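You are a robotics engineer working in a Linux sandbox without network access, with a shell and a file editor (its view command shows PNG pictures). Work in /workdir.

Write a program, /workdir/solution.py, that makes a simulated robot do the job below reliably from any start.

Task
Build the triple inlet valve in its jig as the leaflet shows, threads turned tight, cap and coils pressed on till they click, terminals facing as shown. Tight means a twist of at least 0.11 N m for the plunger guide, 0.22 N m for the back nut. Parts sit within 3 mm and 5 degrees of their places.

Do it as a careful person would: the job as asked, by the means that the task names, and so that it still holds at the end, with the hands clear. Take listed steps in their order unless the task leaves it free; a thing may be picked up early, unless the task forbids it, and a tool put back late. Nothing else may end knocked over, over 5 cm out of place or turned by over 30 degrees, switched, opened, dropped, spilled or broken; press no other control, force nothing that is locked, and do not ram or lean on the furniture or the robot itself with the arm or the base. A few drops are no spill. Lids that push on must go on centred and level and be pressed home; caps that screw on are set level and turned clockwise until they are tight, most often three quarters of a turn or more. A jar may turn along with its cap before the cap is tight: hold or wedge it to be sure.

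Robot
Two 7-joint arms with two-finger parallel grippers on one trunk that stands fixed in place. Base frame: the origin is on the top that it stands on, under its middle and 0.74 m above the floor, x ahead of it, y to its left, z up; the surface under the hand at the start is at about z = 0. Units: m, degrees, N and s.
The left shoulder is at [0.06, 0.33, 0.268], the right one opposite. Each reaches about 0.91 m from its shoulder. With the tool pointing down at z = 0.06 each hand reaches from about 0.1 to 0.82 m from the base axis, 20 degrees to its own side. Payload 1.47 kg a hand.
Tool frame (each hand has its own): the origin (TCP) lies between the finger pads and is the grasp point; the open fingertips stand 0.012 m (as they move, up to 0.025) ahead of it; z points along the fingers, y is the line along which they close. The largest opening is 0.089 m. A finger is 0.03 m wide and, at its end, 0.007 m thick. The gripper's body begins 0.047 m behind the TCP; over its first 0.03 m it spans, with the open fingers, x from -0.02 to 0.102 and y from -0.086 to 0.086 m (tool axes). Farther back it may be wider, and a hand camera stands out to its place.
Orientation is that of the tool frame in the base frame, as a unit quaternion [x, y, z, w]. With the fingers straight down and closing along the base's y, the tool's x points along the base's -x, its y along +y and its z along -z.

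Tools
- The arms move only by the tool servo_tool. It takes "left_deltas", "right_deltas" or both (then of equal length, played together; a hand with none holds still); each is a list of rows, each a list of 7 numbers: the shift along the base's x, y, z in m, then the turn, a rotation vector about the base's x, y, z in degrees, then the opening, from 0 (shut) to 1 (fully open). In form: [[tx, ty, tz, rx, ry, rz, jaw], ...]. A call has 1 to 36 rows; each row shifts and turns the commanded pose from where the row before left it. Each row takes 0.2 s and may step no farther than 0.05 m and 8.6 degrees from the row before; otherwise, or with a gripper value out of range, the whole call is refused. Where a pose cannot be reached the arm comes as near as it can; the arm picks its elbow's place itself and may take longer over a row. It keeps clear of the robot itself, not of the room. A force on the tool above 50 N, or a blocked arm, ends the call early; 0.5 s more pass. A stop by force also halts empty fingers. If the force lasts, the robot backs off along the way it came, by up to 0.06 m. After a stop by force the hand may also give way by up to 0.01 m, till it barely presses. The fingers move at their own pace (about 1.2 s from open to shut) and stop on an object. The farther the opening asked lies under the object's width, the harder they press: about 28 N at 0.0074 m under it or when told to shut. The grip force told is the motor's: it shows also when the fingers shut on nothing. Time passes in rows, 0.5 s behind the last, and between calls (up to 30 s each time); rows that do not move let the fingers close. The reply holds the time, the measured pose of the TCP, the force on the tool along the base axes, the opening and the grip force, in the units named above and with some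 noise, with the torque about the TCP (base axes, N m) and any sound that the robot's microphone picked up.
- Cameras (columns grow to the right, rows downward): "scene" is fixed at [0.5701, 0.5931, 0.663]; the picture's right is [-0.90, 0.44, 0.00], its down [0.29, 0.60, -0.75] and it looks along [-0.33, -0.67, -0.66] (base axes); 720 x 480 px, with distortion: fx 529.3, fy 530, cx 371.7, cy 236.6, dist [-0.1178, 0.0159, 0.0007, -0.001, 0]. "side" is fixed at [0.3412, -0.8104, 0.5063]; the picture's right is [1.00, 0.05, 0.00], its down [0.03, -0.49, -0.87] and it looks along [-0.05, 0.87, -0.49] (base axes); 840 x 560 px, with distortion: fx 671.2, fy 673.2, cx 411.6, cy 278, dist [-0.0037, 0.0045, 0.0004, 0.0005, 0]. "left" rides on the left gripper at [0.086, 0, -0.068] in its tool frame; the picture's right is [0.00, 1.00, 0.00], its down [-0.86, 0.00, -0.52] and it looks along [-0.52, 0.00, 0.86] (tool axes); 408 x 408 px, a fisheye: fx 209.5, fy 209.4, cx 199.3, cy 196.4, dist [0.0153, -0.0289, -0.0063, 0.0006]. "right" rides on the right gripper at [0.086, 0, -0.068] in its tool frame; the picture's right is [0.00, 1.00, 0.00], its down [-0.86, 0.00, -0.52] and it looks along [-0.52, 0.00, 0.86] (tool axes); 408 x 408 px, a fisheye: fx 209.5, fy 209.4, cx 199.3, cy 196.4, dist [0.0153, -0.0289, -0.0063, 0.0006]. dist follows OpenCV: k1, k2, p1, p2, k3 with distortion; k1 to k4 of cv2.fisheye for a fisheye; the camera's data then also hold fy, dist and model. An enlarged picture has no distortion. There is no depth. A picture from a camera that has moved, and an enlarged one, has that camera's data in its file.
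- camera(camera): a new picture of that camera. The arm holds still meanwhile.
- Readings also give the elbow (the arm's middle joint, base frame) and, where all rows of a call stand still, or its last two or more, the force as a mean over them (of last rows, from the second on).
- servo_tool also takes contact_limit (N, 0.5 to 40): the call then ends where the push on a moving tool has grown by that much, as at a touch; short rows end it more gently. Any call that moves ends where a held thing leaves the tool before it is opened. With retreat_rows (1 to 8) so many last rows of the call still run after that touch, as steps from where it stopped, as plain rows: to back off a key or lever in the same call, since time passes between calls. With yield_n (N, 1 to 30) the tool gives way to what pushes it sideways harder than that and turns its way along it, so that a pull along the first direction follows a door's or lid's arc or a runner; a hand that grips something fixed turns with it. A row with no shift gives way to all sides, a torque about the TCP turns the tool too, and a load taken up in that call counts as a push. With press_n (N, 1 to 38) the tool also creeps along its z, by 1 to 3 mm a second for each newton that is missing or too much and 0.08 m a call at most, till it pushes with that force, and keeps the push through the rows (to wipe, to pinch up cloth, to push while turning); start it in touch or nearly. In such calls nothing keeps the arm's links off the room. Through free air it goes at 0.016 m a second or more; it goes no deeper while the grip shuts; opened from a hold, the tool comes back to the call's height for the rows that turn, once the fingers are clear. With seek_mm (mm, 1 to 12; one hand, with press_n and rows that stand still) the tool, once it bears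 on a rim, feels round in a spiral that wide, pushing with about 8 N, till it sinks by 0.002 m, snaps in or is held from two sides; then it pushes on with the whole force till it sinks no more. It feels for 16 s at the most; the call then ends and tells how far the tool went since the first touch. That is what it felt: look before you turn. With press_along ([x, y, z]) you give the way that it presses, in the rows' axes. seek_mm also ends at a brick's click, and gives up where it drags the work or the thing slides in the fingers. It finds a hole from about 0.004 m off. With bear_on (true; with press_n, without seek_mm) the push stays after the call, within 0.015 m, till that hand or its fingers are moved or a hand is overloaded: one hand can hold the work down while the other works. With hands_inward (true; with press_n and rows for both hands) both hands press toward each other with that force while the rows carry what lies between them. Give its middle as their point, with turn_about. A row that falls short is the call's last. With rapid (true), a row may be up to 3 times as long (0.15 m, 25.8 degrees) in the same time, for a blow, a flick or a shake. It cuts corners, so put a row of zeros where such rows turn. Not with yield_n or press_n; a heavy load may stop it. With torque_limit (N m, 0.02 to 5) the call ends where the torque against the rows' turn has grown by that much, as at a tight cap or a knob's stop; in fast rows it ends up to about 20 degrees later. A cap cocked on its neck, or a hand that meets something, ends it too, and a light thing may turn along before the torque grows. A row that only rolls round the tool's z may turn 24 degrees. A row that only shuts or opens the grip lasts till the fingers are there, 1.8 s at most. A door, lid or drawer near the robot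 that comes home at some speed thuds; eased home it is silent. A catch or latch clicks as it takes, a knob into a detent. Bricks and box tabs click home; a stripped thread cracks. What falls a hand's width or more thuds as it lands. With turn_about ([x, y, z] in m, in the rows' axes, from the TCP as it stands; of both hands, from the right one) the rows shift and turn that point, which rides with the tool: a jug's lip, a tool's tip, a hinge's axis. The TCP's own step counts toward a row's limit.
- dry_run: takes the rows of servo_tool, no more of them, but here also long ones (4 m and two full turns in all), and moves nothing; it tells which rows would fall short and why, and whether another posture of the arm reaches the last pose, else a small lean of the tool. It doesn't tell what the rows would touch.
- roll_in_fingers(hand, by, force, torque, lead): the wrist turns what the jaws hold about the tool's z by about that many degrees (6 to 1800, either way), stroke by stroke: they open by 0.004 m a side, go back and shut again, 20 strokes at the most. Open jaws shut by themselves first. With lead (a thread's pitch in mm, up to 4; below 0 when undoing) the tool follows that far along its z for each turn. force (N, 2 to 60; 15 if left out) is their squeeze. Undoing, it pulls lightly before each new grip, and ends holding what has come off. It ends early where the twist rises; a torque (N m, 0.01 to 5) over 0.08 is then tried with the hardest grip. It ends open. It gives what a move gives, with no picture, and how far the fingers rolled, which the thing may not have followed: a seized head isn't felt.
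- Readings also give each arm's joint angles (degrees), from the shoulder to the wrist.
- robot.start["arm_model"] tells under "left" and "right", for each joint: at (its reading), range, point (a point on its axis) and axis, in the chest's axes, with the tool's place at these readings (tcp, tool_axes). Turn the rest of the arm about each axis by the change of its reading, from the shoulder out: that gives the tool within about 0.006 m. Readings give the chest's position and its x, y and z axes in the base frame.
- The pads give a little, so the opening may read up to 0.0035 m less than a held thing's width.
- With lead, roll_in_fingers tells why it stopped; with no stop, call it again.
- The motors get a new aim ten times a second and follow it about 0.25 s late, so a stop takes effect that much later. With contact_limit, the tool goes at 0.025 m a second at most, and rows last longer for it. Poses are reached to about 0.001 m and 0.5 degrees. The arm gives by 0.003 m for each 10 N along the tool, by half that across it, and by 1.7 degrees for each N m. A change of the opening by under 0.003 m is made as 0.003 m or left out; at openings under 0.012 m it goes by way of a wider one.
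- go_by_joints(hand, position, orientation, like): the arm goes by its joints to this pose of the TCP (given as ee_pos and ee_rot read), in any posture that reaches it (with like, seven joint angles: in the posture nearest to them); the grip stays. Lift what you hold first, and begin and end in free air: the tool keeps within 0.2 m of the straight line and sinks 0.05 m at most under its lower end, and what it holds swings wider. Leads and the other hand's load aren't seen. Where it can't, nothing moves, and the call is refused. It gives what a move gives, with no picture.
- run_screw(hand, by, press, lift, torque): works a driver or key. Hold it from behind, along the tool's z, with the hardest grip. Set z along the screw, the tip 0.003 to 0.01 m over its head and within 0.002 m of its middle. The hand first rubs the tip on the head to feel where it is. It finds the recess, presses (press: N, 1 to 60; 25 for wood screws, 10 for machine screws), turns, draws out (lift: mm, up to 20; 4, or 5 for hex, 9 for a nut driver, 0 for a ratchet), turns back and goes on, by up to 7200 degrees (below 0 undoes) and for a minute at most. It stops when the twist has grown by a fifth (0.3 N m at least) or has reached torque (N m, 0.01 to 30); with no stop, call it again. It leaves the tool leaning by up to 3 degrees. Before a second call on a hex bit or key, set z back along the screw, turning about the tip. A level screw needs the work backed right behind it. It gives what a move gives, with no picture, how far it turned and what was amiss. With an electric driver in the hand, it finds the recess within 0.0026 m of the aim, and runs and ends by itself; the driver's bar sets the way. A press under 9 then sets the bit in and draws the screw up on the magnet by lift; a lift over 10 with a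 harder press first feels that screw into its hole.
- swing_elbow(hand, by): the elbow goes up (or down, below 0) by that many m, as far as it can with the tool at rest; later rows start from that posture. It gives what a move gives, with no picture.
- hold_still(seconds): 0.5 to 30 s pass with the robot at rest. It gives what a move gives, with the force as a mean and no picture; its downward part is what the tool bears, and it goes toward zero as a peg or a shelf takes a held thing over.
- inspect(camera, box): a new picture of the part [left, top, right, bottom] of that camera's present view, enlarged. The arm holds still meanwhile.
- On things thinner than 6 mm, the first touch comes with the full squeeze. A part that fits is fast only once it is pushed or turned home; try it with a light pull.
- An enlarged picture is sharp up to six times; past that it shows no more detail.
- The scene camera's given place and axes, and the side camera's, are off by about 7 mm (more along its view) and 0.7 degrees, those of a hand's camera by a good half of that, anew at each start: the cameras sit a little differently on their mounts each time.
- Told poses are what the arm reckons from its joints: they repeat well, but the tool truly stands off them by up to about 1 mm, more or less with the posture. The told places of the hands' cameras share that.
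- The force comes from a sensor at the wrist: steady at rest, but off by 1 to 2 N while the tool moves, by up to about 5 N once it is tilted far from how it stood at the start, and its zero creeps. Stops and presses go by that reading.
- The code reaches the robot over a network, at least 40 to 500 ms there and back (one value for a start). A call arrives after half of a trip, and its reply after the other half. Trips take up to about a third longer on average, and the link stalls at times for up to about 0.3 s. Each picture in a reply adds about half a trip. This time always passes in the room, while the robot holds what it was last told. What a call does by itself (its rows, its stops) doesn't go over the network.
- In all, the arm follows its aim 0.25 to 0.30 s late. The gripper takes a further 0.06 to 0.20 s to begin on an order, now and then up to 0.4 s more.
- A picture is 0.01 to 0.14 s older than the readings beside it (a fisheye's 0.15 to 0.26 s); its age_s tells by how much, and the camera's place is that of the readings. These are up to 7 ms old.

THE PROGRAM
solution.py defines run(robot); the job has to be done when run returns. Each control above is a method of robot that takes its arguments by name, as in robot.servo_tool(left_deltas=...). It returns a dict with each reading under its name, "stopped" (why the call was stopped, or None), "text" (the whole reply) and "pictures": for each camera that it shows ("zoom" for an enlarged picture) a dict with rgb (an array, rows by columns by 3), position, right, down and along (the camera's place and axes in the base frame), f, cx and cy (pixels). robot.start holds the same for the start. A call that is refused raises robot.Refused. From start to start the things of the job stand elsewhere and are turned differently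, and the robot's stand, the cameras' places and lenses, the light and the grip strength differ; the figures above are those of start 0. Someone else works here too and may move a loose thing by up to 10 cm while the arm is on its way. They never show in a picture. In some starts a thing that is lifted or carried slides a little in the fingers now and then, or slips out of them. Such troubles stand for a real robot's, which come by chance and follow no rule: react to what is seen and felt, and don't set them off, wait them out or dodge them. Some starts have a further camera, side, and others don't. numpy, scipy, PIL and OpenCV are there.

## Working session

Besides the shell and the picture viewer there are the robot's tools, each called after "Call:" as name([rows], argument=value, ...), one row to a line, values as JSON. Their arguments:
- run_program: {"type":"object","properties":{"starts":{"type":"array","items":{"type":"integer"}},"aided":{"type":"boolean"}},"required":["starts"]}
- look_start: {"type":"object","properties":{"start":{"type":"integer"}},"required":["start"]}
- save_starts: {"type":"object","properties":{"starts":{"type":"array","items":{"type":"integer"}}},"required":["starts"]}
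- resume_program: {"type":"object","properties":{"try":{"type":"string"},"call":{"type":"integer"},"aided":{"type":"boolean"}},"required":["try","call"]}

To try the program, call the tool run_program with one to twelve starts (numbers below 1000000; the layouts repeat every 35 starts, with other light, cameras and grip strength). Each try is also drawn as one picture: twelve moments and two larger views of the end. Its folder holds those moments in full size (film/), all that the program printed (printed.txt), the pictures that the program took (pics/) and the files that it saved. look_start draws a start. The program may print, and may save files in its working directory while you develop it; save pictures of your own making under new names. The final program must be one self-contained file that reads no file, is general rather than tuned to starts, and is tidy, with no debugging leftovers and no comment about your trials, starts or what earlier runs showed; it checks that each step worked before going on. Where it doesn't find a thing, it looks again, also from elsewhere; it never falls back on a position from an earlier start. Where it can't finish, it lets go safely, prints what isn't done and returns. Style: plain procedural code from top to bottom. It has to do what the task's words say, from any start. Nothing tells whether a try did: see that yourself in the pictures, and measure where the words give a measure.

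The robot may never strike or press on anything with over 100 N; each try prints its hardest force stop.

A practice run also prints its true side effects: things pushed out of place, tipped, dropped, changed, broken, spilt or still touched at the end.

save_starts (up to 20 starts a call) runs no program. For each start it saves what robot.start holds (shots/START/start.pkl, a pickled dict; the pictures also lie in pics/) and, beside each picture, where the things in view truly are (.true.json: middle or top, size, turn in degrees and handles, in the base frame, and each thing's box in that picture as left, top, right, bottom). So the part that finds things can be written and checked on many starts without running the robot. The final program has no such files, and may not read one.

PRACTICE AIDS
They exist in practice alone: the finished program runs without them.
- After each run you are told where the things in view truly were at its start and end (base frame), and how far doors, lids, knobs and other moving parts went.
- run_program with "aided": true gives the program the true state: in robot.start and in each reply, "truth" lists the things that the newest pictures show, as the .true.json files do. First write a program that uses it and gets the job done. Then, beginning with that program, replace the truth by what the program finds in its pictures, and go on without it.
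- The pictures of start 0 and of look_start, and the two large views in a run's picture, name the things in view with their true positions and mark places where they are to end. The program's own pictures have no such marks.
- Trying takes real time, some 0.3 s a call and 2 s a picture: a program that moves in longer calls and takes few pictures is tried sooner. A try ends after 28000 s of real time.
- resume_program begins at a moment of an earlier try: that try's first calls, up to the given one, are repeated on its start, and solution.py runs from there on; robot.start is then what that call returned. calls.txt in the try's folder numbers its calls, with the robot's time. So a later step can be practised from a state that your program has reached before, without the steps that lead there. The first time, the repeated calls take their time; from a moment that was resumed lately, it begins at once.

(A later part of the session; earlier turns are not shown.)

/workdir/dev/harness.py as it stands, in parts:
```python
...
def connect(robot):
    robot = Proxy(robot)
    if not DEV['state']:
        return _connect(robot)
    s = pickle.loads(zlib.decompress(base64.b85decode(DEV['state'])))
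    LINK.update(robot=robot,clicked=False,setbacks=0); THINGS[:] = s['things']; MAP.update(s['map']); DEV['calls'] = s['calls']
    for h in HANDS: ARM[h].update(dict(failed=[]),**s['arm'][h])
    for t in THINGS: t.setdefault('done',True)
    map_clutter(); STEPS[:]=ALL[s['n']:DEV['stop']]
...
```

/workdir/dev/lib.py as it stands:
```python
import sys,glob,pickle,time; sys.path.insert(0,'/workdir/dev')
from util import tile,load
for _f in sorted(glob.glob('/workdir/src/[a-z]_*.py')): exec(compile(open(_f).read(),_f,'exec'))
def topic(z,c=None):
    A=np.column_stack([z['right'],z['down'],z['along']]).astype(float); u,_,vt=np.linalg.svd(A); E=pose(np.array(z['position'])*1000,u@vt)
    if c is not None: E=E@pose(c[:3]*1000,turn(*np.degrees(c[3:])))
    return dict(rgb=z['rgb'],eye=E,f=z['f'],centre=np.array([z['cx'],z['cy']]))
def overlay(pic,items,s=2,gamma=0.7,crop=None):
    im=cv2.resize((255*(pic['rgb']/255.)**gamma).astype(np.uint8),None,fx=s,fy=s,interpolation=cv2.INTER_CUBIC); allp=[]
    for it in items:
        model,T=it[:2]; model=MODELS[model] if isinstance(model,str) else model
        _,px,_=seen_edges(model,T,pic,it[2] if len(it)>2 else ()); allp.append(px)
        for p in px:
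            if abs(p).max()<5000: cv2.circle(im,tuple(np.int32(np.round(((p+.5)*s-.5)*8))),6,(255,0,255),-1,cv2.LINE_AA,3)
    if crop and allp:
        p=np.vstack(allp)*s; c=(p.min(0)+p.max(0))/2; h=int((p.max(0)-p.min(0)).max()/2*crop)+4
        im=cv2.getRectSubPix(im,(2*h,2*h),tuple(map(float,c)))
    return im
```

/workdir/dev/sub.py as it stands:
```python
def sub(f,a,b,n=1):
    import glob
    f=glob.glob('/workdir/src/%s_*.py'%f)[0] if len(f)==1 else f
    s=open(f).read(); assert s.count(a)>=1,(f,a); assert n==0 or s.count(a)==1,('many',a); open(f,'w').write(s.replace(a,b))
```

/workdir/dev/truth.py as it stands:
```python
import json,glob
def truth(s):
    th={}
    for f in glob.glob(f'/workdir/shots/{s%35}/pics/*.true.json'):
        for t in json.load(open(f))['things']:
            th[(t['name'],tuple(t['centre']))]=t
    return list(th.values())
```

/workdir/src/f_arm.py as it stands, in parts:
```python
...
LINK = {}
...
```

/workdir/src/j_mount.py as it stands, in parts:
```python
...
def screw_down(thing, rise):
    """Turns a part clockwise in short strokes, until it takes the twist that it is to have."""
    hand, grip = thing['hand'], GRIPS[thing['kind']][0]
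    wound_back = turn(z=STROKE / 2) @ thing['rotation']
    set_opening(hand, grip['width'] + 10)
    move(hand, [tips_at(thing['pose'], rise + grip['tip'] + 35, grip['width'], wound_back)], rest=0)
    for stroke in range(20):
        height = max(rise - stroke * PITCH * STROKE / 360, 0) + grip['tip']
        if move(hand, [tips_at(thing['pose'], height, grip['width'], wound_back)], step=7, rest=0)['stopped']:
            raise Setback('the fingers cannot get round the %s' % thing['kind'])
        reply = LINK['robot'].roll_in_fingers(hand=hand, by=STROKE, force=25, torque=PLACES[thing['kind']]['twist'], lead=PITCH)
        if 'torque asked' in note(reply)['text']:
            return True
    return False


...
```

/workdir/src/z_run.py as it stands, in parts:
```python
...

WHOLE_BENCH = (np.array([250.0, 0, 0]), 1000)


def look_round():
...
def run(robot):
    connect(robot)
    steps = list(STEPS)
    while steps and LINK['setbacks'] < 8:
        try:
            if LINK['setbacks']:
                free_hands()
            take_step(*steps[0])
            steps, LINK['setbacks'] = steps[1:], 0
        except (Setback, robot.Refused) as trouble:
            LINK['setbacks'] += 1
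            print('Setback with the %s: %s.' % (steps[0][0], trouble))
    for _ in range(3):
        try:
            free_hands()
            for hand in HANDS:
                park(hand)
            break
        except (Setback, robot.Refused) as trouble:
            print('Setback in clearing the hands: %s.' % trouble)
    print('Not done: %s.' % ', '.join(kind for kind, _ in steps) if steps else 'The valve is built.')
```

```bash
cd /workdir; cat src/d_search.py; cat dev/test_find.py dev/tp.py dev/rep.sh
```

```text
# ---------------------------------------------------------------- searching the bench

MAP_CORNER, MAP_SIZE, CELL = np.array([-300.0, -900.0]), (1200, 1800), 2
GROUND = np.stack(np.meshgrid(*[a + np.arange(0, n, CELL) for a, n in zip(MAP_CORNER, MAP_SIZE)], [0], indexing='ij'), -1)[:, :, 0]
SIDE, BACK, LEANING = (1, 0, 0), (0, 0, -1), (0.96, 0, -0.28)
# count: how many the job has; patches: what gives it away, each a radius and the colours at some heights; spin: the yaw
# after which it looks the same (0 if round); rests and odd: its own directions that point up as it lies, or after a fall,
# each a turn of the hand away from one listed before it.
LOOKS = {
    'jig': dict(count=1, patches=[(60, {6: GREY})], spin=360, rests=[UP], odd=[]),
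    'body': dict(count=1, patches=[(40, {33: LIGHT})], spin=360, rests=[UP],
                 odd=[(0.93, 0, 0.37), SIDE, (-1, 0, 0), (0.32, 0, -0.947)]
                 + [(x, side * y, z) for x, y, z in ((-0.56, 0.6, 0.57), (-0.61, 0.79, 0), (-0.52, 0.75, -0.41)) for side in (1, -1)]),
    'stand': dict(count=1, patches=[(30, {12: DARK})], spin=180, rests=[UP], odd=[]),
    'bracket': dict(count=1, patches=[(28, {9: BRASS})], spin=180, rests=[UP], odd=[(0, 0.94, 0.34), (0, -0.94, 0.34), BACK, SIDE]),
    'coil': dict(count=3, patches=[(16, {16: BLUE})], spin=360, rests=[UP], odd=[(-1, 0, 0), BACK, (0, 1, 0), (0, -1, 0)]),
    'cap': dict(count=1, patches=[(15, {15: RED})], spin=0, rests=[UP], odd=[SIDE, BACK]),
    'limiter': dict(count=1, patches=[(9, {10: GREEN})], spin=0, rests=[UP], odd=[SIDE]),
    'nut': dict(count=1, patches=[(20, {7: DARK})], spin=0, rests=[UP], odd=[SIDE, BACK]),
    'guide': dict(count=3, patches=[(15, {15: GREY})], spin=0, rests=[UP, SIDE, LEANING], odd=[]),
    'filter': dict(count=1, patches=[(9, {12: LIGHT})], spin=180, rests=[UP], odd=[SIDE, (0, 1, 0), (0.7, 0.7, 0), (0.7, -0.7, 0)]),
    'diaphragm': dict(count=3, patches=[(10, {6: METAL})], spin=0, rests=[UP], odd=[SIDE, LEANING, BACK]),
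    'plunger': dict(count=3, spin=0, rests=[UP, SIDE], odd=[],
                    patches=[(3, {8: METAL, 24: GREY}), (5, {5: GREY}), (3, {8: METAL, 24: METAL}), (5, {9: METAL})]),
}
LIKELY, SURE = 0.56, 0.66
THINGS = []  # all that is known to be on the bench: kind, pose, score and whether it is loose


def middle_of(thing):
    return apply(thing['pose'], MODELS[thing['kind']]['middle'])


def all_of(kind, loose=None):
    return [t for t in THINGS if t['kind'] == kind and loose in (None, t['loose'])]


def forget(thing):
    THINGS[:] = [t for t in THINGS if t is not thing]


def map_cells(points):
    cells = np.clip(points[..., :2] - MAP_CORNER, 0, np.array(MAP_SIZE) - 1).astype(int)
    return cells[..., 0], cells[..., 1]


def heights_of(things):
    heights = np.zeros(MAP_SIZE, np.float32)
    for thing in things:
        skin = apply(thing['pose'], MODELS[thing['kind']]['skin'])
        np.maximum.at(heights, map_cells(skin), np.float32(skin[:, 2]))
    return heights


def disc(radius):
    return cv2.getStructuringElement(cv2.MORPH_ELLIPSE, (2 * radius + 1, 2 * radius + 1))


def floor_at(point):
    """The height of what a loose thing stands on there: the mat or the jig's plate."""
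    for jig in all_of('jig'):
        plate, local = SHAPES['jig'][0], apply(inverse(jig['pose']), point)
        if (local[:2] > plate['low'][:2]).all() and (local[:2] < plate['high'][:2]).all():
            return plate['high'][2]
    return 0.0


def resting(kind, rotation, over):
    """The pose of a thing so turned, with its middle over a point and its lowest point on the floor there."""
    lowest = (MODELS[kind]['rough'] @ rotation[2]).min()
    return pose(np.r_[over[:2] - (rotation @ MODELS[kind]['middle'])[:2], floor_at(over) * (kind != 'jig') - lowest], rotation)


def rest_turns(kind, up):
    step = np.clip(np.round(300 / MODELS[kind]['radius']), 5, 15)
    tipped = Rotation.align_vectors([UP], [up])[0].as_matrix()
    return [turn(z=yaw) @ tipped for yaw in np.arange(0, (LOOKS[kind]['spin'] or 1) if abs(up[2]) == 1 else 360, step)]


def small_for(kind, pic, point):
    """The picture at the scale that suits a search for this kind of thing."""
    level = round(2 * np.log2(min(1.0, mm_per_pixel(pic, point) * 26 / MODELS[kind]['radius'])))
    if pic.get('level') != level:
        pic.update(level=level, small=reduced(pic, 2 ** (level / 2)))
    return dict(pic['small'], eye=pic['eye'])


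def finger_blockers(pic):
    return [(MODELS['finger'], pic['tool'] @ pose((0, side * pic['width'] / 2, tip_ahead(pic['width'])), turn(z=90 - 90 * side)))
            for side in (1, -1)]


def blockers_in(pic, but=None):
    """What may hide a thing in this picture: the hand's own fingers and the other things."""
    return finger_blockers(pic) + [(MODELS[t['kind']], t['pose']) for t in THINGS if t['score'] > LIKELY + 0.04 and t is not but]


def locate(kind, pic, guess, reach, but=None, slack=(3, 3, 0, 0, 0, 8)):
    """Looks for a thing within reach of a guessed pose; gives a score from 0 to 1 and its pose."""
    model, hidden = MODELS[kind], [blockers_in(pic, but)]
    small = [small_for(kind, pic, apply(guess, model['middle']))]
    if not LOOKS[kind]['spin'] and abs(guess[2, 2]) > 0.9:
        slack = (*slack[:5], 0)
    if reach:
        guess = slide(model, guess, small, reach, hidden)[1]
    T, share, _ = fit(model, guess, [pic], slack, hidden, start=max(1.0, model['radius'] / 15))
    return 0.75 * slide(model, T, small, 0, hidden)[0] + 0.25 * share, T


def tumble(model, T, smalls, hidden):
    """Lets a rough pose tip and rise at random till the pictures agree best, for a thing that leans on another."""
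    steps, best = model['radius'] / 20 * np.array(list(itertools.product(range(-3, 4), repeat=3))), 0.0
    for spread in np.r_[0, np.geomspace(14, 2, 70)]:
        middle, spin = apply(T, model['middle']), turn(*DICE.normal(0, spread, 3))
        trial = pose(middle - spin @ middle, spin) @ T
        scores = np.mean([agreement(model, trial, small, blockers, steps) for small, blockers in zip(smalls, hidden)], 0)
        scores *= abs(apply(trial, model['rough'])[:, 2].min() + steps[:, 2] - 12) < 15
        if scores.max() > best:
            best, T = scores.max(), shifted(trial, steps[scores.argmax()])
    return T


def search(kind, pics, near, reach, odd=False, leaning=False, but=None):
    """The best of all the ways in which a thing of this kind may lie near a point, in one and the same place
    in all the pictures. A mostly hidden finding counts for less."""
    model, found, play = MODELS[kind], [(0.0, pose(near))], max(1.0, MODELS[kind]['radius'] / 20)
    smalls, hidden = [small_for(kind, pic, near) for pic in pics], [blockers_in(pic, but) for pic in pics]

    def judged(T):
        finds = [locate(kind, pic, T, play, but, (play, play, 0, 0, 0, 8)) for pic in pics]
        T = pose(np.mean([T[:3, 3] for _, T in finds], 0), max(finds, key=lambda s: s[0])[1][:3, :3])
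        seen = np.mean([unblocked(apply(T, model['rough'][::8]), pic['eye'][:3, 3], h).mean() for pic, h in zip(pics, hidden)])
        return np.mean([score for score, _ in finds]) * min(1, 0.55 + 0.75 * seen), T

    for ups, doubt in ((LOOKS[kind]['rests'], 0.0), (LOOKS[kind]['odd'] if odd else [], 0.02)):
        for up in ups:
            guesses, within = [resting(kind, R, near) for R in rest_turns(kind, up)], reach
            if len(guesses) > 1:
                tries = sorted((slide(model, T, smalls[:1], reach, [()]) for T in guesses), key=lambda s: -s[0])
                guesses, within = [T for _, T in tries[:3]], 4 * play
            tries = sorted((slide(model, T, smalls, within, hidden) for T in guesses), key=lambda s: -s[0])
            for T in [T for rough, T in tries[:2] if rough > max(0.3, tries[0][0] - 0.04)]:
                score, T = judged(T)
                found.append((score - doubt, T))
    found.sort(key=lambda s: -s[0])
    for T in [T for score, T in found[:3] if leaning and max(0.42, found[0][0] - 0.06) < score]:
        T = tumble(model, T, smalls, hidden)
        found.append((judged(T)[0] - 0.03, T))
    return max(found, key=lambda s: s[0])


def from_above(pic, colour, level, explained=np.zeros((0, 3))):
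    """A picture's map of one colour laid onto the ground's grid as if it lay at this level, and what it covers."""
    if 'colours' not in pic:
        pic['colours'] = np.uint8(255 * colour_maps(pic['rgb'])[:, ::2, ::2])
    pixels, covers = project(pic, explained), np.full_like(pic['colours'][colour], 255)
    covers[tuple(np.round(pixels[in_frame(pic, pixels)] / 2).astype(int).T[::-1])] = 0
    covers = cv2.erode(covers, disc(2))
    lens = np.array([[pic['f'], 0, pic['centre'][0]], [0, pic['f'], pic['centre'][1]], [0, 0, 2]])
    grid = np.array([[0, CELL, MAP_CORNER[0]], [CELL, 0, MAP_CORNER[1]], [0, 0, level], [0, 0, 1]])
    laid = cv2.warpPerspective(np.dstack([pic['colours'][colour] & covers, covers]), lens @ inverse(pic['eye'])[:3] @ grid,
                               GROUND.shape[1::-1], flags=cv2.INTER_LINEAR | cv2.WARP_INVERSE_MAP)
    return np.moveaxis(laid, -1, 0) / np.float32(255)


def leads(kind, pics, on_jig):
    """Unexplained places where the pictures agree on a patch of this kind's colour and size, the likeliest first."""
    explained = np.vstack([apply(t['pose'], MODELS['jig']['points'] if on_jig and t['kind'] == 'jig'
                                 else MODELS[t['kind']]['skin'][::3]) for t in THINGS if t['score'] > LIKELY + 0.04])
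    found = []
    for radius, colours in LOOKS[kind]['patches']:
        contrast = np.float32(MAP['bench'])
        for level, colour in colours.items():
            total, views = sum(from_above(pic, colour, level, explained) for pic in pics)
            near, wide = [cv2.GaussianBlur(total, (0, 0), spread / CELL) / (cv2.GaussianBlur(views, (0, 0), spread / CELL) + 0.5)
                          for spread in (0.6 * radius, 2 * radius + 8)]
            contrast = np.minimum(contrast, near - wide)
        peaks = (contrast == ndimage.maximum_filter(contrast, radius + 6)) & (contrast > 0.02)
        found += enumerate(GROUND[peaks][np.argsort(-contrast[peaks])] + min(colours) * UP)
    places = np.array([at for _, at in sorted(found, key=lambda f: f[0])][:100])
    return [at for k, at in enumerate(places) if (norm((places[:k] - at)[:, :2], axis=1) > 5).all()]


def views_of(kind, at, pics):
    """The pictures that show a place best: whole, unhidden and from some 25 degrees off the vertical."""
    ring = at + MODELS[kind]['radius'] * 0.7 * np.array([(0, 0, 0), (1, 0, 0), (-1, 0, 0), (0, 1, 0), (0, -1, 0)])
    rated = [(in_frame(pic, project(pic, 1.7 * ring - 0.7 * at)).mean() + unblocked(ring + 3 * UP, pic['eye'][:3, 3], blockers_in(pic)).mean()
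              - abs(unit(pic['eye'][:3, 3] - at)[2] - 0.9), pic) for pic in pics if in_frame(pic, project(pic, at), 8)]
    rated.sort(key=lambda r: -r[0])
    return [pic for rating, pic in rated[:5 if kind == 'plunger' else 3] if rating > max(1.3, rated[0][0] - 0.3)]


def sightings(kind, pics, odd):
    """The score and the pose of what lies at each lead that is not yet known to be a thing of this kind."""
    radius = MODELS[kind]['radius']
    usable = [pic for pic in pics if ('large' if radius > 50 else 'small') in pic['suits']]
    for at in leads(kind, usable, odd or kind == 'plunger')[:7 + 7 * LOOKS[kind]['count']]:
        views = views_of(kind, at, usable)
        if views and all(norm((middle_of(t) - at)[:2]) > 0.8 * radius for t in all_of(kind)):
            score, T = search(kind, views, at, min(0.8 * radius, 30), odd, odd and radius > 30)
            middle = apply(T, MODELS[kind]['middle'])
            if 0.48 < score < SURE and not (odd and radius > 50):
                views = sorted(views_of(kind, middle, usable) or views, key=lambda pic, first=views[0]: pic is first)
                score, T = max((score, T), search(kind, views, middle, 0.4 * radius, odd), key=lambda s: s[0])
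            yield dict(kind=kind, score=score, pose=T, loose=kind not in ('jig', 'stand'))


def add_finding(new):
    """Keeps the better one where two findings claim the same place."""
    rivals = [t for t in THINGS if (t['loose'] and new['loose'] or t['kind'] == new['kind'])
              and norm((middle_of(t) - middle_of(new))[:2]) < 0.8 * min(MODELS[k['kind']]['radius'] for k in (new, t))]
    if new['score'] > LIKELY and all(t['score'] < min(new['score'], SURE + 0.04) and t['loose'] == new['loose'] for t in rivals):
        for rival in rivals:
            forget(rival)
        THINGS.append(new)


def find_things(pics, kinds):
    """Adds what the pictures show of these kinds, up to the number that the job has."""
    for kind in kinds:
        count = LOOKS[kind]['count']
        for new in sightings(kind, pics, False):
            add_finding(new)
            if sum(t['score'] > SURE for t in all_of(kind)) >= count:
                break
        for extra in sorted(all_of(kind), key=lambda t: -t['score'])[count:]:
            forget(extra)
exec(open('/workdir/dev/pl2.py').read())
NAMES={'triple valve body':'body','valve diaphragm':'diaphragm','valve plunger':'plunger','valve bracket':'bracket','flow limiter':'limiter','basket filter':'filter','plunger guide':'guide','valve coil':'coil','back nut':'nut'}
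def survey_pics(run):
    D=pickle.load(open(f'/workdir/runs/{run}/survey.pkl','rb')); pics=D['pics']
    if 'wide' in pics[0]:
        for p in pics: p['suits']=('large',) if p['wide'] else ('small',)
        pics+=[dict(p,suits=('large','small')) for p in cal_pics(run)]
    return D,pics
def report(s,old):
    tr=[(NAMES.get(t['name'],t['name']),np.array(t['centre'])*1000) for t in truth(s)]; used=set(); out=[]
    for t in THINGS[3:]:
        m=middle_of(t); d=[(norm(m[:2]-c[:2]),k) for k,(n,c) in enumerate(tr) if n==t['kind']]
        was=min([norm(middle_of(o)-m) for o in old if o['kind']==t['kind']]+[99])
        if d and min(d)[0]<15: used.add(min(d)[1])
        out.append(t['kind'][:3]+'%.0f'%(100*t['score'])+('' if d and min(d)[0]<3 or was<3 else '?@%d,%d'%(m[0],m[1]))+('' if t['pose'][2,2]>.9 else 'L'))
    print(s,' '.join(out),'MISSED',[(n,c.round().tolist()) for k,(n,c) in enumerate(tr) if k not in used],missing(),flush=True)
if __name__=='__main__':
  for run in (RUNS[int(sys.argv[1])::2] if len(sys.argv[1])==1 else sys.argv[1:]):
    s=int(run.split('start')[1]); D,pics=survey_pics(run); THINGS[:]=D['things'][:3]
    MAP.clear(); MAP.update(robot=np.zeros((1,3)),empty=[]); note_ground(pics); t0=time.process_time()
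    find_things(pics,list(LOOKS)); print('%.0fs'%(time.process_time()-t0),end=' '); report(s,D['things'])
# offline plan test: tp.py RUN STEP kind [x y]
exec(open('/workdir/dev/st.py').read())
def objection(hand,way,width=None): return ''
def park(hand): pass
LINK.update(setbacks=0)
def test(run,step,kinds):
    load_state(run,step)
    if not all_of('boom'): THINGS.insert(1,dict(kind='boom',pose=pose(),score=1.0,loose=False))
    for h in HANDS:
        ARM[h]['pose']=from_stance(h,(SIDE_OF[h]*45,280,330,-SIDE_OF[h]*45,0)); ARM[h]['joints']=[0]*7; ARM[h]['held']=None
    todo=[t for t in THINGS if t['kind'] in kinds and t['loose']]
    while todo:
        thing=todo.pop(0); thing['n']=thing.get('n',0)+1
        t0=time.time(); kind=thing['kind']; map_room(but=thing)
        base=all_of('jig' if kind=='body' else 'body')[0]
        print(run,kind,middle_of(thing).round(),'up %.2f'%thing['pose'][2,2],end=' ')
        if thing['pose'][2,2]>0.98:
            place=PLACES[kind]; spot=[s for k,s in STEPS if k==kind][-1]
            bp=base['pose'] if not base['loose'] or kind=='body' else all_of('jig')[0]['pose']@pose((0,0,8))
            goals=[bp@pose((*spot,max(place['seat'],place['lowest'])),turn(z=yaw)) for yaw in place['yaws']]
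            options=grasps(thing,GRIPS[kind][:1],[0],[0,5,-5])
            hand,held=plan(thing,options,goals,range(-60,61,30) if 'twist' in place else (0,))
            if hand: print('direct',hand,'%.1fs'%(time.time()-t0)); forget(thing); continue
        up=thing['pose'][2,:3]
        options=grasps(thing,GRIPS[kind],SHIFT_LEANS,SHIFT_SHIFTS)
        rests=np.array(LOOKS[kind]['rests']+LOOKS[kind]['odd'])
        for rest,gap in [*itertools.product(rests[:np.argmax(rests@up)],(0,) if kind in ('body','plunger','guide') else (0,4,8)),(up,0)]:
            MAP['taken'] += [middle_of(thing)] * (rest is up)
            goals=[above(g,gap) for g in rest_goals(kind,rest,middle_of(thing))]
            if rest is up and abs(up[2])<0.9:
                n=len(goals); goals = [goal for goal in goals if top_end_is_free(kind, goal)] or goals; print('(%d of %d)'%(len(goals),n),end=' ')
            hand,held=plan(thing,options if goals else [],goals)
            if hand:
                T=thing['pose']@inverse(held['in_hand']); e=endings(hand,held,goals)[0][1]
                print('shift',len(options),'rest',rest.round(1),'gap',gap,hand,'w',held['grip']['width'],'stance',stance(hand,T).round(),'hover',round(norm(hover_over(T,held['grip']['width']+8)-T)),'->',stance(hand,e).round(),'%.1fs'%(time.time()-t0))
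                thing['pose']=above(endings(hand,held,goals)[0][0],-gap)
                if thing['n']<5: todo.insert(0,thing)
                break
        else: print('NONE',len(options),'%.1fs'%(time.time()-t0))
import re
m=re.search(r"GRIPS\[kind\], (\(.*?\)), (range\(.*?\))\)",open('/workdir/src/i_handle.py').read()); SHIFT_LEANS,SHIFT_SHIFTS=eval(m[1]),eval(m[2])
if __name__=='__main__':
    for a in sys.argv[1:]:
        r,s,k=a.split(':'); test(r,int(s),k.split(','))
# usage: rep.sh RUN  -> short report per start
for d in /workdir/runs/$1*; do echo "== $(basename $d) $(grep -E '^END' $d/log.txt)"; grep -E '^(SEAT|LOWER|SLID|PRINT|WRONG|EXAM)|seek_mm' $d/log.txt | sed -E -e "s/Setback with the [a-z]*: //; s/PRINT //" -e 's/^[0-9]+ t[0-9]+ .*seek_mm.*/seek/; s/^LOWER (....)[a-z]* (.)[a-z]* foot/\1 \2/; s/^SEAT [a-z]* [a-z]* rise (.*) score 0(.*)/(\1 \2)/' | tr '\n' ' ' | cut -c1-${2:-1500}; echo; done
```

```bash
cd /workdir; cat dev/st.py; head -30 dev/pl2.py; ls runs | tail -30 | tr '\n' ' '; for d in runs/032*; do echo $d $(grep END $d/log.txt); done; df -h /workdir | tail -1; free -m
```

```text
exec(open('/workdir/dev/lib.py').read())
import zlib,base64
def load_state(run,n):
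    s=pickle.loads(zlib.decompress(base64.b85decode(open(sorted(glob.glob(f'/workdir/runs/{run}*'))[0]+f'/state_{n}.txt').read().split(' ',1)[1])))
    THINGS[:]=s['things']; MAP.update(s['map'])
    for h in HANDS: ARM[h].update(dict(failed=[]),**s['arm'][h])
    map_clutter()
exec(open('/workdir/dev/lib.py').read())
from truth import truth
EXTRA={12:[(134,156,15)]}
def true_pl(s): return [np.array(t['centre'])*1000 for t in truth(s) if t['name']=='valve plunger']+[np.array(e,float) for e in EXTRA.get(s%35,[])]
def load_run(run):
    D=pickle.load(open(f'/workdir/runs/{run}/survey.pkl','rb')); pics=[p for p in D['pics'] if not p['wide']]; THINGS[:]=[t for t in D['things'] if t['kind']!='plunger']
    MAP.update(D['map']); MAP['empty']=[]; return pics,int(run.split('start')[1])
RUNS=['026_start9','026_start11','026_start12','026_start17','026_start33','028_start1','028_start8','028_start11','028_start22','028_start30','028_start33']
import zlib,base64
def cal_pics(run):
    s=pickle.loads(zlib.decompress(base64.b85decode(open(sorted(glob.glob(f'/workdir/runs/{run}/state_[01].txt'))[-1]).read().split(' ',1)[1]))); out=[]
    for f in sorted(glob.glob(f'/workdir/runs/{run}/cu_*.pkl'))[:22]:
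        p=pickle.load(open(f,'rb'))
        if p['wide']: p['eye']=p['tool']@s['arm'][p['hand']]['mount']; out.append(p)
    return out
022_start0 023_start0 024_start0 025_start0 026_start11 026_start12 026_start17 026_start33 026_start9 027_start17 028_start1 028_start11 028_start22 028_start30 028_start33 028_start8 029_start0 030_start1 030_start11 030_start12 030_start17 030_start22 030_start30 031_start17 032_start16 032_start2 032_start20 032_start22 032_start5 032_start7 runs/032_start16 END t2184 cpu 231 mem 626
runs/032_start2 END t1775 cpu 895 mem 631
runs/032_start20 END t1209 cpu 206 mem 657
runs/032_start22 END t1855 cpu 327 mem 571
runs/032_start5 END t8263 cpu 133 mem 564
runs/032_start7 END t693 cpu 149 mem 576
/dev/vda        252G  7.5G   74G  10% /
               total        used        free      shared  buff/cache   available
Mem:            3984         314        3730          13         126        3670
Swap:              0           0           0
```

```bash
cd /workdir; cat src/a_head.py src/f_arm.py
```

```text
"""Builds the triple inlet valve in its jig, with the two hand cameras as the only eyes.

Lengths are in mm and angles in degrees; a pose is a 4 x 4 matrix in the base frame.
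"""
import contextlib
import functools
import itertools

import cv2
import numpy as np
from scipy import ndimage
from scipy.optimize import least_squares
from scipy.spatial.transform import Rotation


# ---------------------------------------------------------------- poses

def pose(at=(0, 0, 0), rotation=np.eye(3)):
    T = np.eye(4)
    T[:3, :3], T[:3, 3] = rotation, at
    return T


def turn(x=0.0, y=0.0, z=0.0):
    return Rotation.from_rotvec([x, y, z], degrees=True).as_matrix()


def turn_of(rotation):
    return Rotation.from_matrix(rotation[:3, :3]).as_rotvec(degrees=True)


def apply(T, points):
    return np.asarray(points, float) @ T[:3, :3].T + T[:3, 3]


def shifted(T, by):
    return pose(T[:3, 3] + by, T[:3, :3])


def yaw_of(T):
    return np.degrees(np.arctan2(T[1, 0], T[0, 0]))


def wrap(angle):
    return (angle + 180) % 360 - 180


def unit(v):
    return v / (np.linalg.norm(v, axis=-1, keepdims=True) + 1e-9)


inverse, norm = np.linalg.inv, np.linalg.norm
UP = np.array([0.0, 0.0, 1.0])
DICE = np.random.default_rng(1)


# ---------------------------------------------------------------- moving and looking

HANDS = ('left', 'right')
SIDE_OF = dict(left=1, right=-1)
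FULL_OPENING = 88.7
ARM = dict(left={}, right={})  # the newest readings, the opening asked, the camera's mount and the thing held
LINK = {}


class Setback(Exception):
    """A step did not go as planned; the job looks again and goes on from what it finds."""


def note(reply):
    """Keeps the readings. The aim is the commanded pose, drawn only part of the way to each measured one."""
    for hand in HANDS:
        ARM[hand].update(pose=pose(1000 * np.array(reply[hand + '_ee_pos']),
                                   Rotation.from_quat(reply[hand + '_ee_rot']).as_matrix()),
                         width=1000 * reply[hand + '_gripper_width'], grip=reply[hand + '_gripper_force'],
                         elbow=1000 * np.array(reply[hand + '_elbow']), joints=reply[hand + '_joint angles'])
        measured, aim = ARM[hand]['pose'], ARM[hand].get('aim', pose())
        miss = measured[:3, 3] - aim[:3, 3]
        ARM[hand]['aim'] = shifted(measured, -0.7 * miss * (norm(miss) < 1.6 and not reply.get('stopped')))
    LINK['clicked'] |= any(sound in str(reply.get('heard')) for sound in ('snap', 'click'))
    return reply


def told_eye(picture):
    axes = Rotation.from_matrix(np.column_stack([picture[k] for k in ('right', 'down', 'along')])).as_matrix()
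    return pose(1000 * np.array(picture['position']), axes)


def straightened(shot):
    """A whole picture of any camera, without its lens's distortion."""
    lens = np.array([[shot['f'], 0, shot['cx']], [0, shot['fy'], shot['cy']], [0, 0, 1]])
    if shot['model'] == 'fisheye':
        f, rgb = 120.0, cv2.fisheye.undistortImage(shot['rgb'], lens, shot['dist'], Knew=np.c_[np.eye(3, 2) * 120, lens[:, 2]])
    else:
        f, rgb = shot['f'], cv2.undistort(shot['rgb'], lens, shot['dist'])
    return dict(rgb=rgb, f=f, centre=lens[:2, 2], eye=told_eye(shot), tool=None)


def connect(robot):
    LINK.update(robot=robot, clicked=False, setbacks=0)
    note(robot.start)
    for hand, arm in ARM.items():
        lens = robot.start['pictures'][hand]
        arm.update(lens=lens, mount=inverse(arm['pose']) @ told_eye(lens), calibrated=False, jaw=FULL_OPENING, held=None,
                   failed=[])
    THINGS[:] = [dict(kind=kind, pose=pose(), score=1.0, loose=False) for kind in ('mast', 'boom')] + [
        dict(kind='column', pose=pose((*SHOULDER[hand], 0)), score=1.0, loose=False) for hand in HANDS]
    MAP.clear()
    MAP.update(lost=[], taken=[], empty=[])
    MAP['robot'] = np.vstack([apply(arm['pose'], HAND_BODY * 1.25) for arm in ARM.values()])
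    note_ground([straightened(shot) for shot in robot.start['pictures'].values()])
    map_clutter()


def rows_along(hand, way, step, twist):
    rows, last = [], ARM[hand]['aim']
    for T in way:
        shift, spin = T[:3, 3] - last[:3, 3], turn_of(T[:3, :3] @ last[:3, :3].T)
        count = int(np.ceil(max(norm(shift) / step, norm(spin) / twist) - 1e-4))
        if count:
            rows += [[*map(float, shift / count / 1000), *map(float, spin / count), ARM[hand]['jaw'] / FULL_OPENING]] * count
            last = T
    return rows


def still(hand, count):
    return [[0.0] * 6 + [ARM[hand]['jaw'] / FULL_OPENING]] * count


def play(hand, rows, **options):
    for k in range(0, len(rows), 36):
        reply = LINK['robot'].servo_tool(**{hand + '_deltas': rows[k:k + 36]}, **options)
        aim = ARM[hand]['aim'] = shifted(ARM[hand]['aim'], 1000 * np.sum(rows[k:k + 36], 0)[:3])
        note(reply)
        if 'out of reach' in reply['text'] and norm((aim - ARM[hand]['pose'])[:3, 3]) > 2.5:
            reply = dict(reply, stopped='it fell short')
        if reply['stopped']:
            break
    return reply


def move(hand, way, step=30.0, rest=1, **options):
    return play(hand, rows_along(hand, way, step, 8) + still(hand, rest), **options)


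def set_opening(hand, width):
    ARM[hand]['jaw'] = float(np.clip(width, 0, FULL_OPENING))
    for _ in range(3):
        if not play(hand, still(hand, 2))['stopped']:
            break


def bulk(hand, width=None):
    """All points that travel with the tool, with the fingers as they are or this far apart."""
    held = ARM[hand]['held']
    fingers, rest = hand_points(width or max(ARM[hand]['width'], ARM[hand]['jaw']))
    load = [apply(held['in_hand'], MODELS[held['kind']]['rough'])] if held else []
    return np.vstack([fingers[::3], rest] + load)


def raised(hand, T):
    return above(T, max(0.0, 15 - gap_under(T, bulk(hand), 'loose')))


def draw_up(hand):
    here = ARM[hand]['pose']
    return move(hand, [above(here, CLEAR), hover_over(here, ARM[hand]['width'])], step=15, rest=0)


def way_round(hand, stops, width=None):
    """A way through these poses that the room allows, or None."""
    way, points, wound = [ARM[hand]['pose']], bulk(hand, width), SIDE_OF[hand] * ARM[hand]['joints'][6]
    for stop in stops:
        leg = route(hand, way[-1], stop, points, wound * (len(way) == 1))
        if leg is None:
            return None
        way += leg
    return way


def sidesteps(hand, T):
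    """The stops that a way may make next to one of its ends: none, one farther from the robot, one drawn in."""
    out = min((T[:3, 3] * (1, 1, 0) - (*post, 0) for post in POSTS), key=norm)
    bearing, _, _, twist, _ = stance(hand, T)
    return [[], [raised(hand, shifted(T, 90 * unit(out)))], [from_stance(hand, (bearing, 215, TRAVEL_HEIGHT, twist / 2, 0))]]


def objection(hand, way, width=None):
    """Asks the robot whether the arm can follow these waypoints from where it stands; gives '' if it can."""
    bends = [0.0] + [norm(a[:3, 3] - 2 * b[:3, 3] + c[:3, 3]) + 9 * (k % 3 == 0)
                     for k, (a, b, c) in enumerate(zip(way, way[1:], way[2:]))] + [1e9]
    rows = rows_along(hand, [way[k] for k in sorted(np.argsort(bends[-len(way):])[-30:])], 1000, 120)
    rows = [row[:6] + [min(width / FULL_OPENING, 1.0)] if width else row for row in rows]
    try:
        text = LINK['robot'].dry_run(**{hand + '_deltas': rows[:36]})['text'] if rows else ''
    except LINK['robot'].Refused as refusal:
        return str(refusal)
    return text if 'fall short' in text else ''


def way_to(hand, goal, then=(), width=None):
    """The simplest way that the room allows and the arm can follow, going on to the poses of then; or None."""
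    leaving, coming = sidesteps(hand, ARM[hand]['pose']), sidesteps(hand, goal)
    for i, j in ((0, 0), (1, 0), (0, 1), (1, 1), (2, 2), (1, 2), (2, 1)):
        way = way_round(hand, leaving[i] + coming[j] + [goal], width)
        why_not = objection(hand, way + list(then), width) if way else 'no room'
        if not why_not:
            return way
        if then and 'no clear posture' in why_not:
            break
    return None


def follow(hand, way, rest):
    """Goes along a way. The elbow wanders to the side meanwhile, where it would meet the robot, so it is raised again."""
    arm, stopped = ARM[hand], move(hand, way, rest=rest)['stopped']
    if stopped or norm((arm['pose'] - way[-1])[:3, 3]) > 6:
        raise Setback('the %s hand did not arrive: %s' % (hand, stopped or 'it fell short'))
    if abs(turn(z=stance(hand, arm['pose'])[0])[:2, 1] @ (arm['elbow'][:2] - SHOULDER[hand])) > 80:
        note(LINK['robot'].swing_elbow(hand=hand, by=0.3))
        move(hand, way[-1:], rest=2)
    if arm['joints'][5] < -10 and arm['pose'][2, 2] > -0.66:
        raise Setback('the %s wrist hangs too low' % hand)


def travel(hand, goal, rest=3):
    way = way_to(hand, goal)
    if way is None:
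        raise Setback('there is no free way for the %s hand' % hand)
    follow(hand, way, rest)


def park(hand):
    """Takes a hand out of the other one's way, to the outermost place that the bench has room for."""
    for bearing in SIDE_OF[hand] * np.array([45, 70, 95, 20, 0, -20]):
        spot = from_stance(hand, (bearing, 280, TRAVEL_HEIGHT, -np.clip(bearing, -45, 45), 0))
        if norm(ARM[hand]['pose'] - spot) < 8:
            return
        way = way_to(hand, spot)
        if way:
            return follow(hand, way, 0)


def right_wrist(hand):
    """Brings a wrist that has flipped over back to its usual posture, high over open bench."""
    arm = ARM[hand]
    for bearing in SIDE_OF[hand] * np.array([0, -25, 25, -50, 50]):
        spot = from_stance(hand, (bearing, 320, 260, 0, 0))
        crowded = MAP['clutter'][::CELL, ::CELL][norm(GROUND - spot[:3, 3] * (1, 1, 0), axis=-1) < 260].max() > 180
        way = arm['joints'][5] < 0 and not crowded and way_to(hand, spot)
        if way:
            park(other(hand))
            follow(hand, way, 0)
        if way and arm['joints'][5] < 0:
            with contextlib.suppress(LINK['robot'].Refused):
                note(LINK['robot'].go_by_joints(hand=hand, position=list(spot[:3, 3] / 1000), like=[*arm['joints'][:4], 0, 70, 0],
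                                                orientation=list(Rotation.from_matrix(spot[:3, :3]).as_quat())))


def other(hand):
    return HANDS[1 - HANDS.index(hand)]


def picture(hand, box, suits=('small',)):
    arm = ARM[hand]
    shot = LINK['robot'].inspect(camera=hand, box=[float(v) for v in box])['pictures']['zoom']
    return dict(rgb=shot['rgb'], f=shot['f'], centre=np.array([shot['cx'], shot['cy']]), hand=hand, tool=arm['pose'],
                eye=arm['pose'] @ arm['mount'], width=arm['width'], suits=suits)


def close_up(hand, point, half, suits=('small',)):
    """An enlarged picture that shows at least half (mm) to each side of a point."""
    lens, q = ARM[hand]['lens'], apply(inverse(ARM[hand]['pose'] @ ARM[hand]['mount']), point)
    angle = np.arctan2(norm(q[:2]), q[2])
    radius = lens['f'] * angle * (1 + sum(k * angle ** (2 * n + 2) for n, k in enumerate(lens['dist'])))
    size = np.clip(lens['f'] * np.arctan(half / norm(q)), 30, 150)
    centre = np.clip(np.array([lens['cx'], lens['cy']]) + radius * unit(q[:2]), size, 407 - size)
    return picture(hand, np.r_[centre - size, centre + size], suits)


def tiles(hand):
    return [picture(hand, (u, v, u + 115, v + 115)) for v in (45, 140) for u in (90, 195)] + [
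        picture(hand, (85, 45, 315, 275), ('large',))]


def viewpoint(hand, point, heading, lean, distance):
    """The tool pose whose camera looks straight at a point from a distance."""
    eye = pose((0, 0, 0), down(heading, lean)) @ ARM[hand]['mount']
    return pose(point - distance * eye[:3, 2] - eye[:3, 3], down(heading, lean))


def bearing_of(hand, point):
    return np.degrees(np.arctan2(*(point[:2] - SHOULDER[hand])[::-1]))
```

```bash
cd /workdir; cat dev/sub.py; cat > /tmp/ed19.py <<'E'
exec(open('/workdir/dev/sub.py').read())
sub('f',"""    LINK['clicked'] |= any(""","""    LINK['time'] = reply['time']
    LINK['clicked'] |= any(""")
sub('z',"""WHOLE_BENCH = (np.array([250.0, 0, 0]), 1000)
""","""WHOLE_BENCH = (np.array([250.0, 0, 0]), 1000)
PATIENCE = 4500  # seconds after which a step that has gone wrong is not taken up again
""")
sub('z',"while steps and LINK['setbacks'] < 8:","while steps and LINK['setbacks'] < (8 if LINK['time'] < PATIENCE else 1):")
sub('j',"for stroke in range(20):","for stroke in range(14):")
E
python3 /tmp/ed19.py; sed -i "s/LINK.update(robot=robot,clicked=False,setbacks=0)/LINK.update(robot=robot,clicked=False,setbacks=0,time=0)/" dev/harness.py
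(timeout 280 python3 dev/test_find.py 028_start22 026_start12 &  timeout 280 python3 dev/test_find.py 028_start8 026_start17; wait)
```

```text
def sub(f,a,b,n=1):
    import glob
    f=glob.glob('/workdir/src/%s_*.py'%f)[0] if len(f)==1 else f
    s=open(f).read(); assert s.count(a)>=1,(f,a); assert n==0 or s.count(a)==1,('many',a); open(f,'w').write(s.replace(a,b))
81s 22 jig80 bod72 sta76 bra86 coi70 coi73 coi69 cap84 lim74 nut85 gui71L gui72L gui68L fil77 dia80 dia78 dia80 plu70 plu69 plu75 MISSED [] []
79s 8 jig81 bod68 sta80 bra85 coi65 coi67 coi71 cap81 lim71 nut84 gui67L gui71L gui70L fil78 dia79 dia80 dia76 plu66 plu66 plu65 MISSED [] []
69s 17 jig74 bod68 sta81 bra81 coi68 coi69 coi61 cap57 lim73 nut83 gui68L gui67L gui70L fil74 dia75 dia77 dia80 plu66 plu64 plu72 MISSED [] []
108s 12 jig79 bod62 sta73 bra83 coi66 coi67 coi69 cap81 lim71 nut79 gui64L gui68L gui69L fil73 dia79 dia77 dia75 plu63 plu66 plu58L MISSED [] []
```

Call:
run_program(starts=[2,3,4,5,6,7,10,12,13,15,17,20], aided=true)

```text
start 2: the simulator could not run this start; take another

start 3: the simulator could not run this start; take another

start 4: the simulator could not run this start; take another

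start 5: the simulator could not run this start; take another

start 6: the simulator could not run this start; take another

start 7: the program ran to its end; ended at 1239 s after 664 calls; force stops 0; side effects: none; picture: runs/033_start7/film.png
truly, at the start (base frame, m): triple valve body middle [0.147, 0.019, 0.031], turned 69.0 degrees; valve diaphragm middle [0.394, 0.218, 0.007], turned 144.0 degrees; valve plunger middle [0.095, 0.143, 0.015], turned -129.0 degrees; valve diaphragm middle [0.239, 0.106, 0.007], turned 72.0 degrees; valve plunger middle [0.31, 0.185, 0.015], turned 151.0 degrees; valve diaphragm middle [0.198, -0.109, 0.007], turned 106.0 degrees; valve plunger middle [-0.012, 0.202, 0.015], turned 86.0 degrees; valve bracket middle [0.265, -0.37, 0.005], turned -57.0 degrees; flow limiter middle [0.299, -0.122, 0.006], turned 156.0 degrees; basket filter middle [0.113, -0.136, 0.012], turned 173.0 degrees; plunger guide middle [0.284, 0.323, 0.015], turned -130.0 degrees; valve coil middle [0.177, -0.222, 0.013], turned -169.0 degrees; plunger guide middle [0.165, 0.164, 0.015], turned -50.0 degrees; valve coil middle [0.256, -0.212, 0.013], turned 130.0 degrees; plunger guide middle [0.067, 0.232, 0.015], turned 22.0 degrees; valve coil middle [0.321, -0.178, 0.013], turned 178.0 degrees
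truly, at the end (base frame, m): triple valve body middle [0.333, 0.0, 0.039], turned -90.0 degrees; valve diaphragm middle [0.305, 0.05, 0.051], turned 110.0 degrees; valve plunger middle [0.305, 0.0, 0.065], turned -144.0 degrees; valve diaphragm middle [0.305, -0.051, 0.051], turned 56.0 degrees; valve plunger middle [0.305, -0.051, 0.065], turned 121.0 degrees; valve diaphragm middle [0.306, 0.0, 0.051], turned 137.0 degrees; valve plunger middle [0.305, 0.05, 0.065], turned 116.0 degrees; valve bracket middle [0.36, 0.0, 0.05], turned 89.0 degrees; flow limiter middle [0.36, -0.001, 0.05], turned 129.0 degrees; basket filter middle [0.36, -0.001, 0.067], turned -164.0 degrees; plunger guide middle [0.284, 0.323, 0.015], turned -130.0 degrees; valve coil middle [0.177, -0.222, 0.013], turned -169.0 degrees; plunger guide middle [0.165, 0.164, 0.015], turned -50.0 degrees; valve coil middle [0.256, -0.212, 0.013], turned 130.0 degrees; plunger guide middle [0.067, 0.232, 0.015], turned 22.0 degrees; valve coil middle [0.321, -0.178, 0.013], turned 178.0 degrees
CRASH   File "solution.py", line 1462, in shift     MAP['taken'] += [middle_of(thing)] * (k == now)                     ~~~~~~~~~~~~~~~~~~~^~~~~~~~~~~~ TypeError: can't multiply sequence by non-int of type 'numpy.bool'

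start 10: the simulator could not run this start; take another

start 12: the simulator could not run this start; take another

start 13: the simulator could not run this start; take another

start 15: the simulator could not run this start; take another

start 17: the simulator could not run this start; take another

start 20: the simulator could not run this start; take another
```

```bash
cd /workdir; cat /tmp/mon.txt; ls runs | grep 033; ls runs/033_start7 | head; sh dev/rep.sh 033 900
```

```text
00:48:27 397 2.08
00:50:27 2167 0.84
00:52:27 3738 0.44
00:55:20 3898 28.44
01:08:10 3713 12.68
01:10:10 3967 16.23
01:12:11 3900 22.34
01:14:24 3900 23.02
01:16:36 782 8.79
01:18:36 753 1.18
01:20:37 752 0.17
01:22:37 752 0.10
01:24:37 752 0.03
01:26:37 331 0.00
033_start10
033_start12
033_start13
033_start15
033_start17
033_start2
033_start20
033_start3
033_start4
033_start5
033_start6
033_start7
calls.txt
cu_0162.pkl
cu_0169.pkl
cu_0172.pkl
cu_0175.pkl
cu_0178.pkl
cu_0181.pkl
cu_0184.pkl
cu_0187.pkl
cu_0190.pkl
== 033_start10 

== 033_start12 

== 033_start13 

== 033_start15 

== 033_start17 

== 033_start2 

== 033_start20 

== 033_start3 

== 033_start4 

== 033_start5 

== 033_start6 

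== 033_start7 END t1238 cpu 133 mem 471
c162 the right hand cannot look at the jig. c227 survey1 106 body r 8.4 (-0.5 .63) brac r 36.9 (-0.4/-0deg .80) nuts r 51.0 (4.2 .77) (-0.9 .69) limi r 58.3 (0.3 .70) filt l 55.0 (-1.1 .80) caps r 56.5 (-0.4 .89) diap r 36.3 (-1.0 .79) (-1.0 .80) diap l 36.1 (0.2 .77) (0.2 .77) diap l 36.0 (-0.1 .76) (-0.2 .76) plun l 41.3 (-1.2 .70) plun r 41.7 (-1.3 .60) plun r 41.4 (-1.1 .70) c664 CRASH   File "solution.py", line 1462, in shift     MAP['taken'] += [middle_of(thing)] * (k == now)                     ~~~~~~~~~~~~~~~~~~~^~~~~~~~~~~~ TypeError: can't multiply sequence by non-int of type 'numpy.bool'  
```

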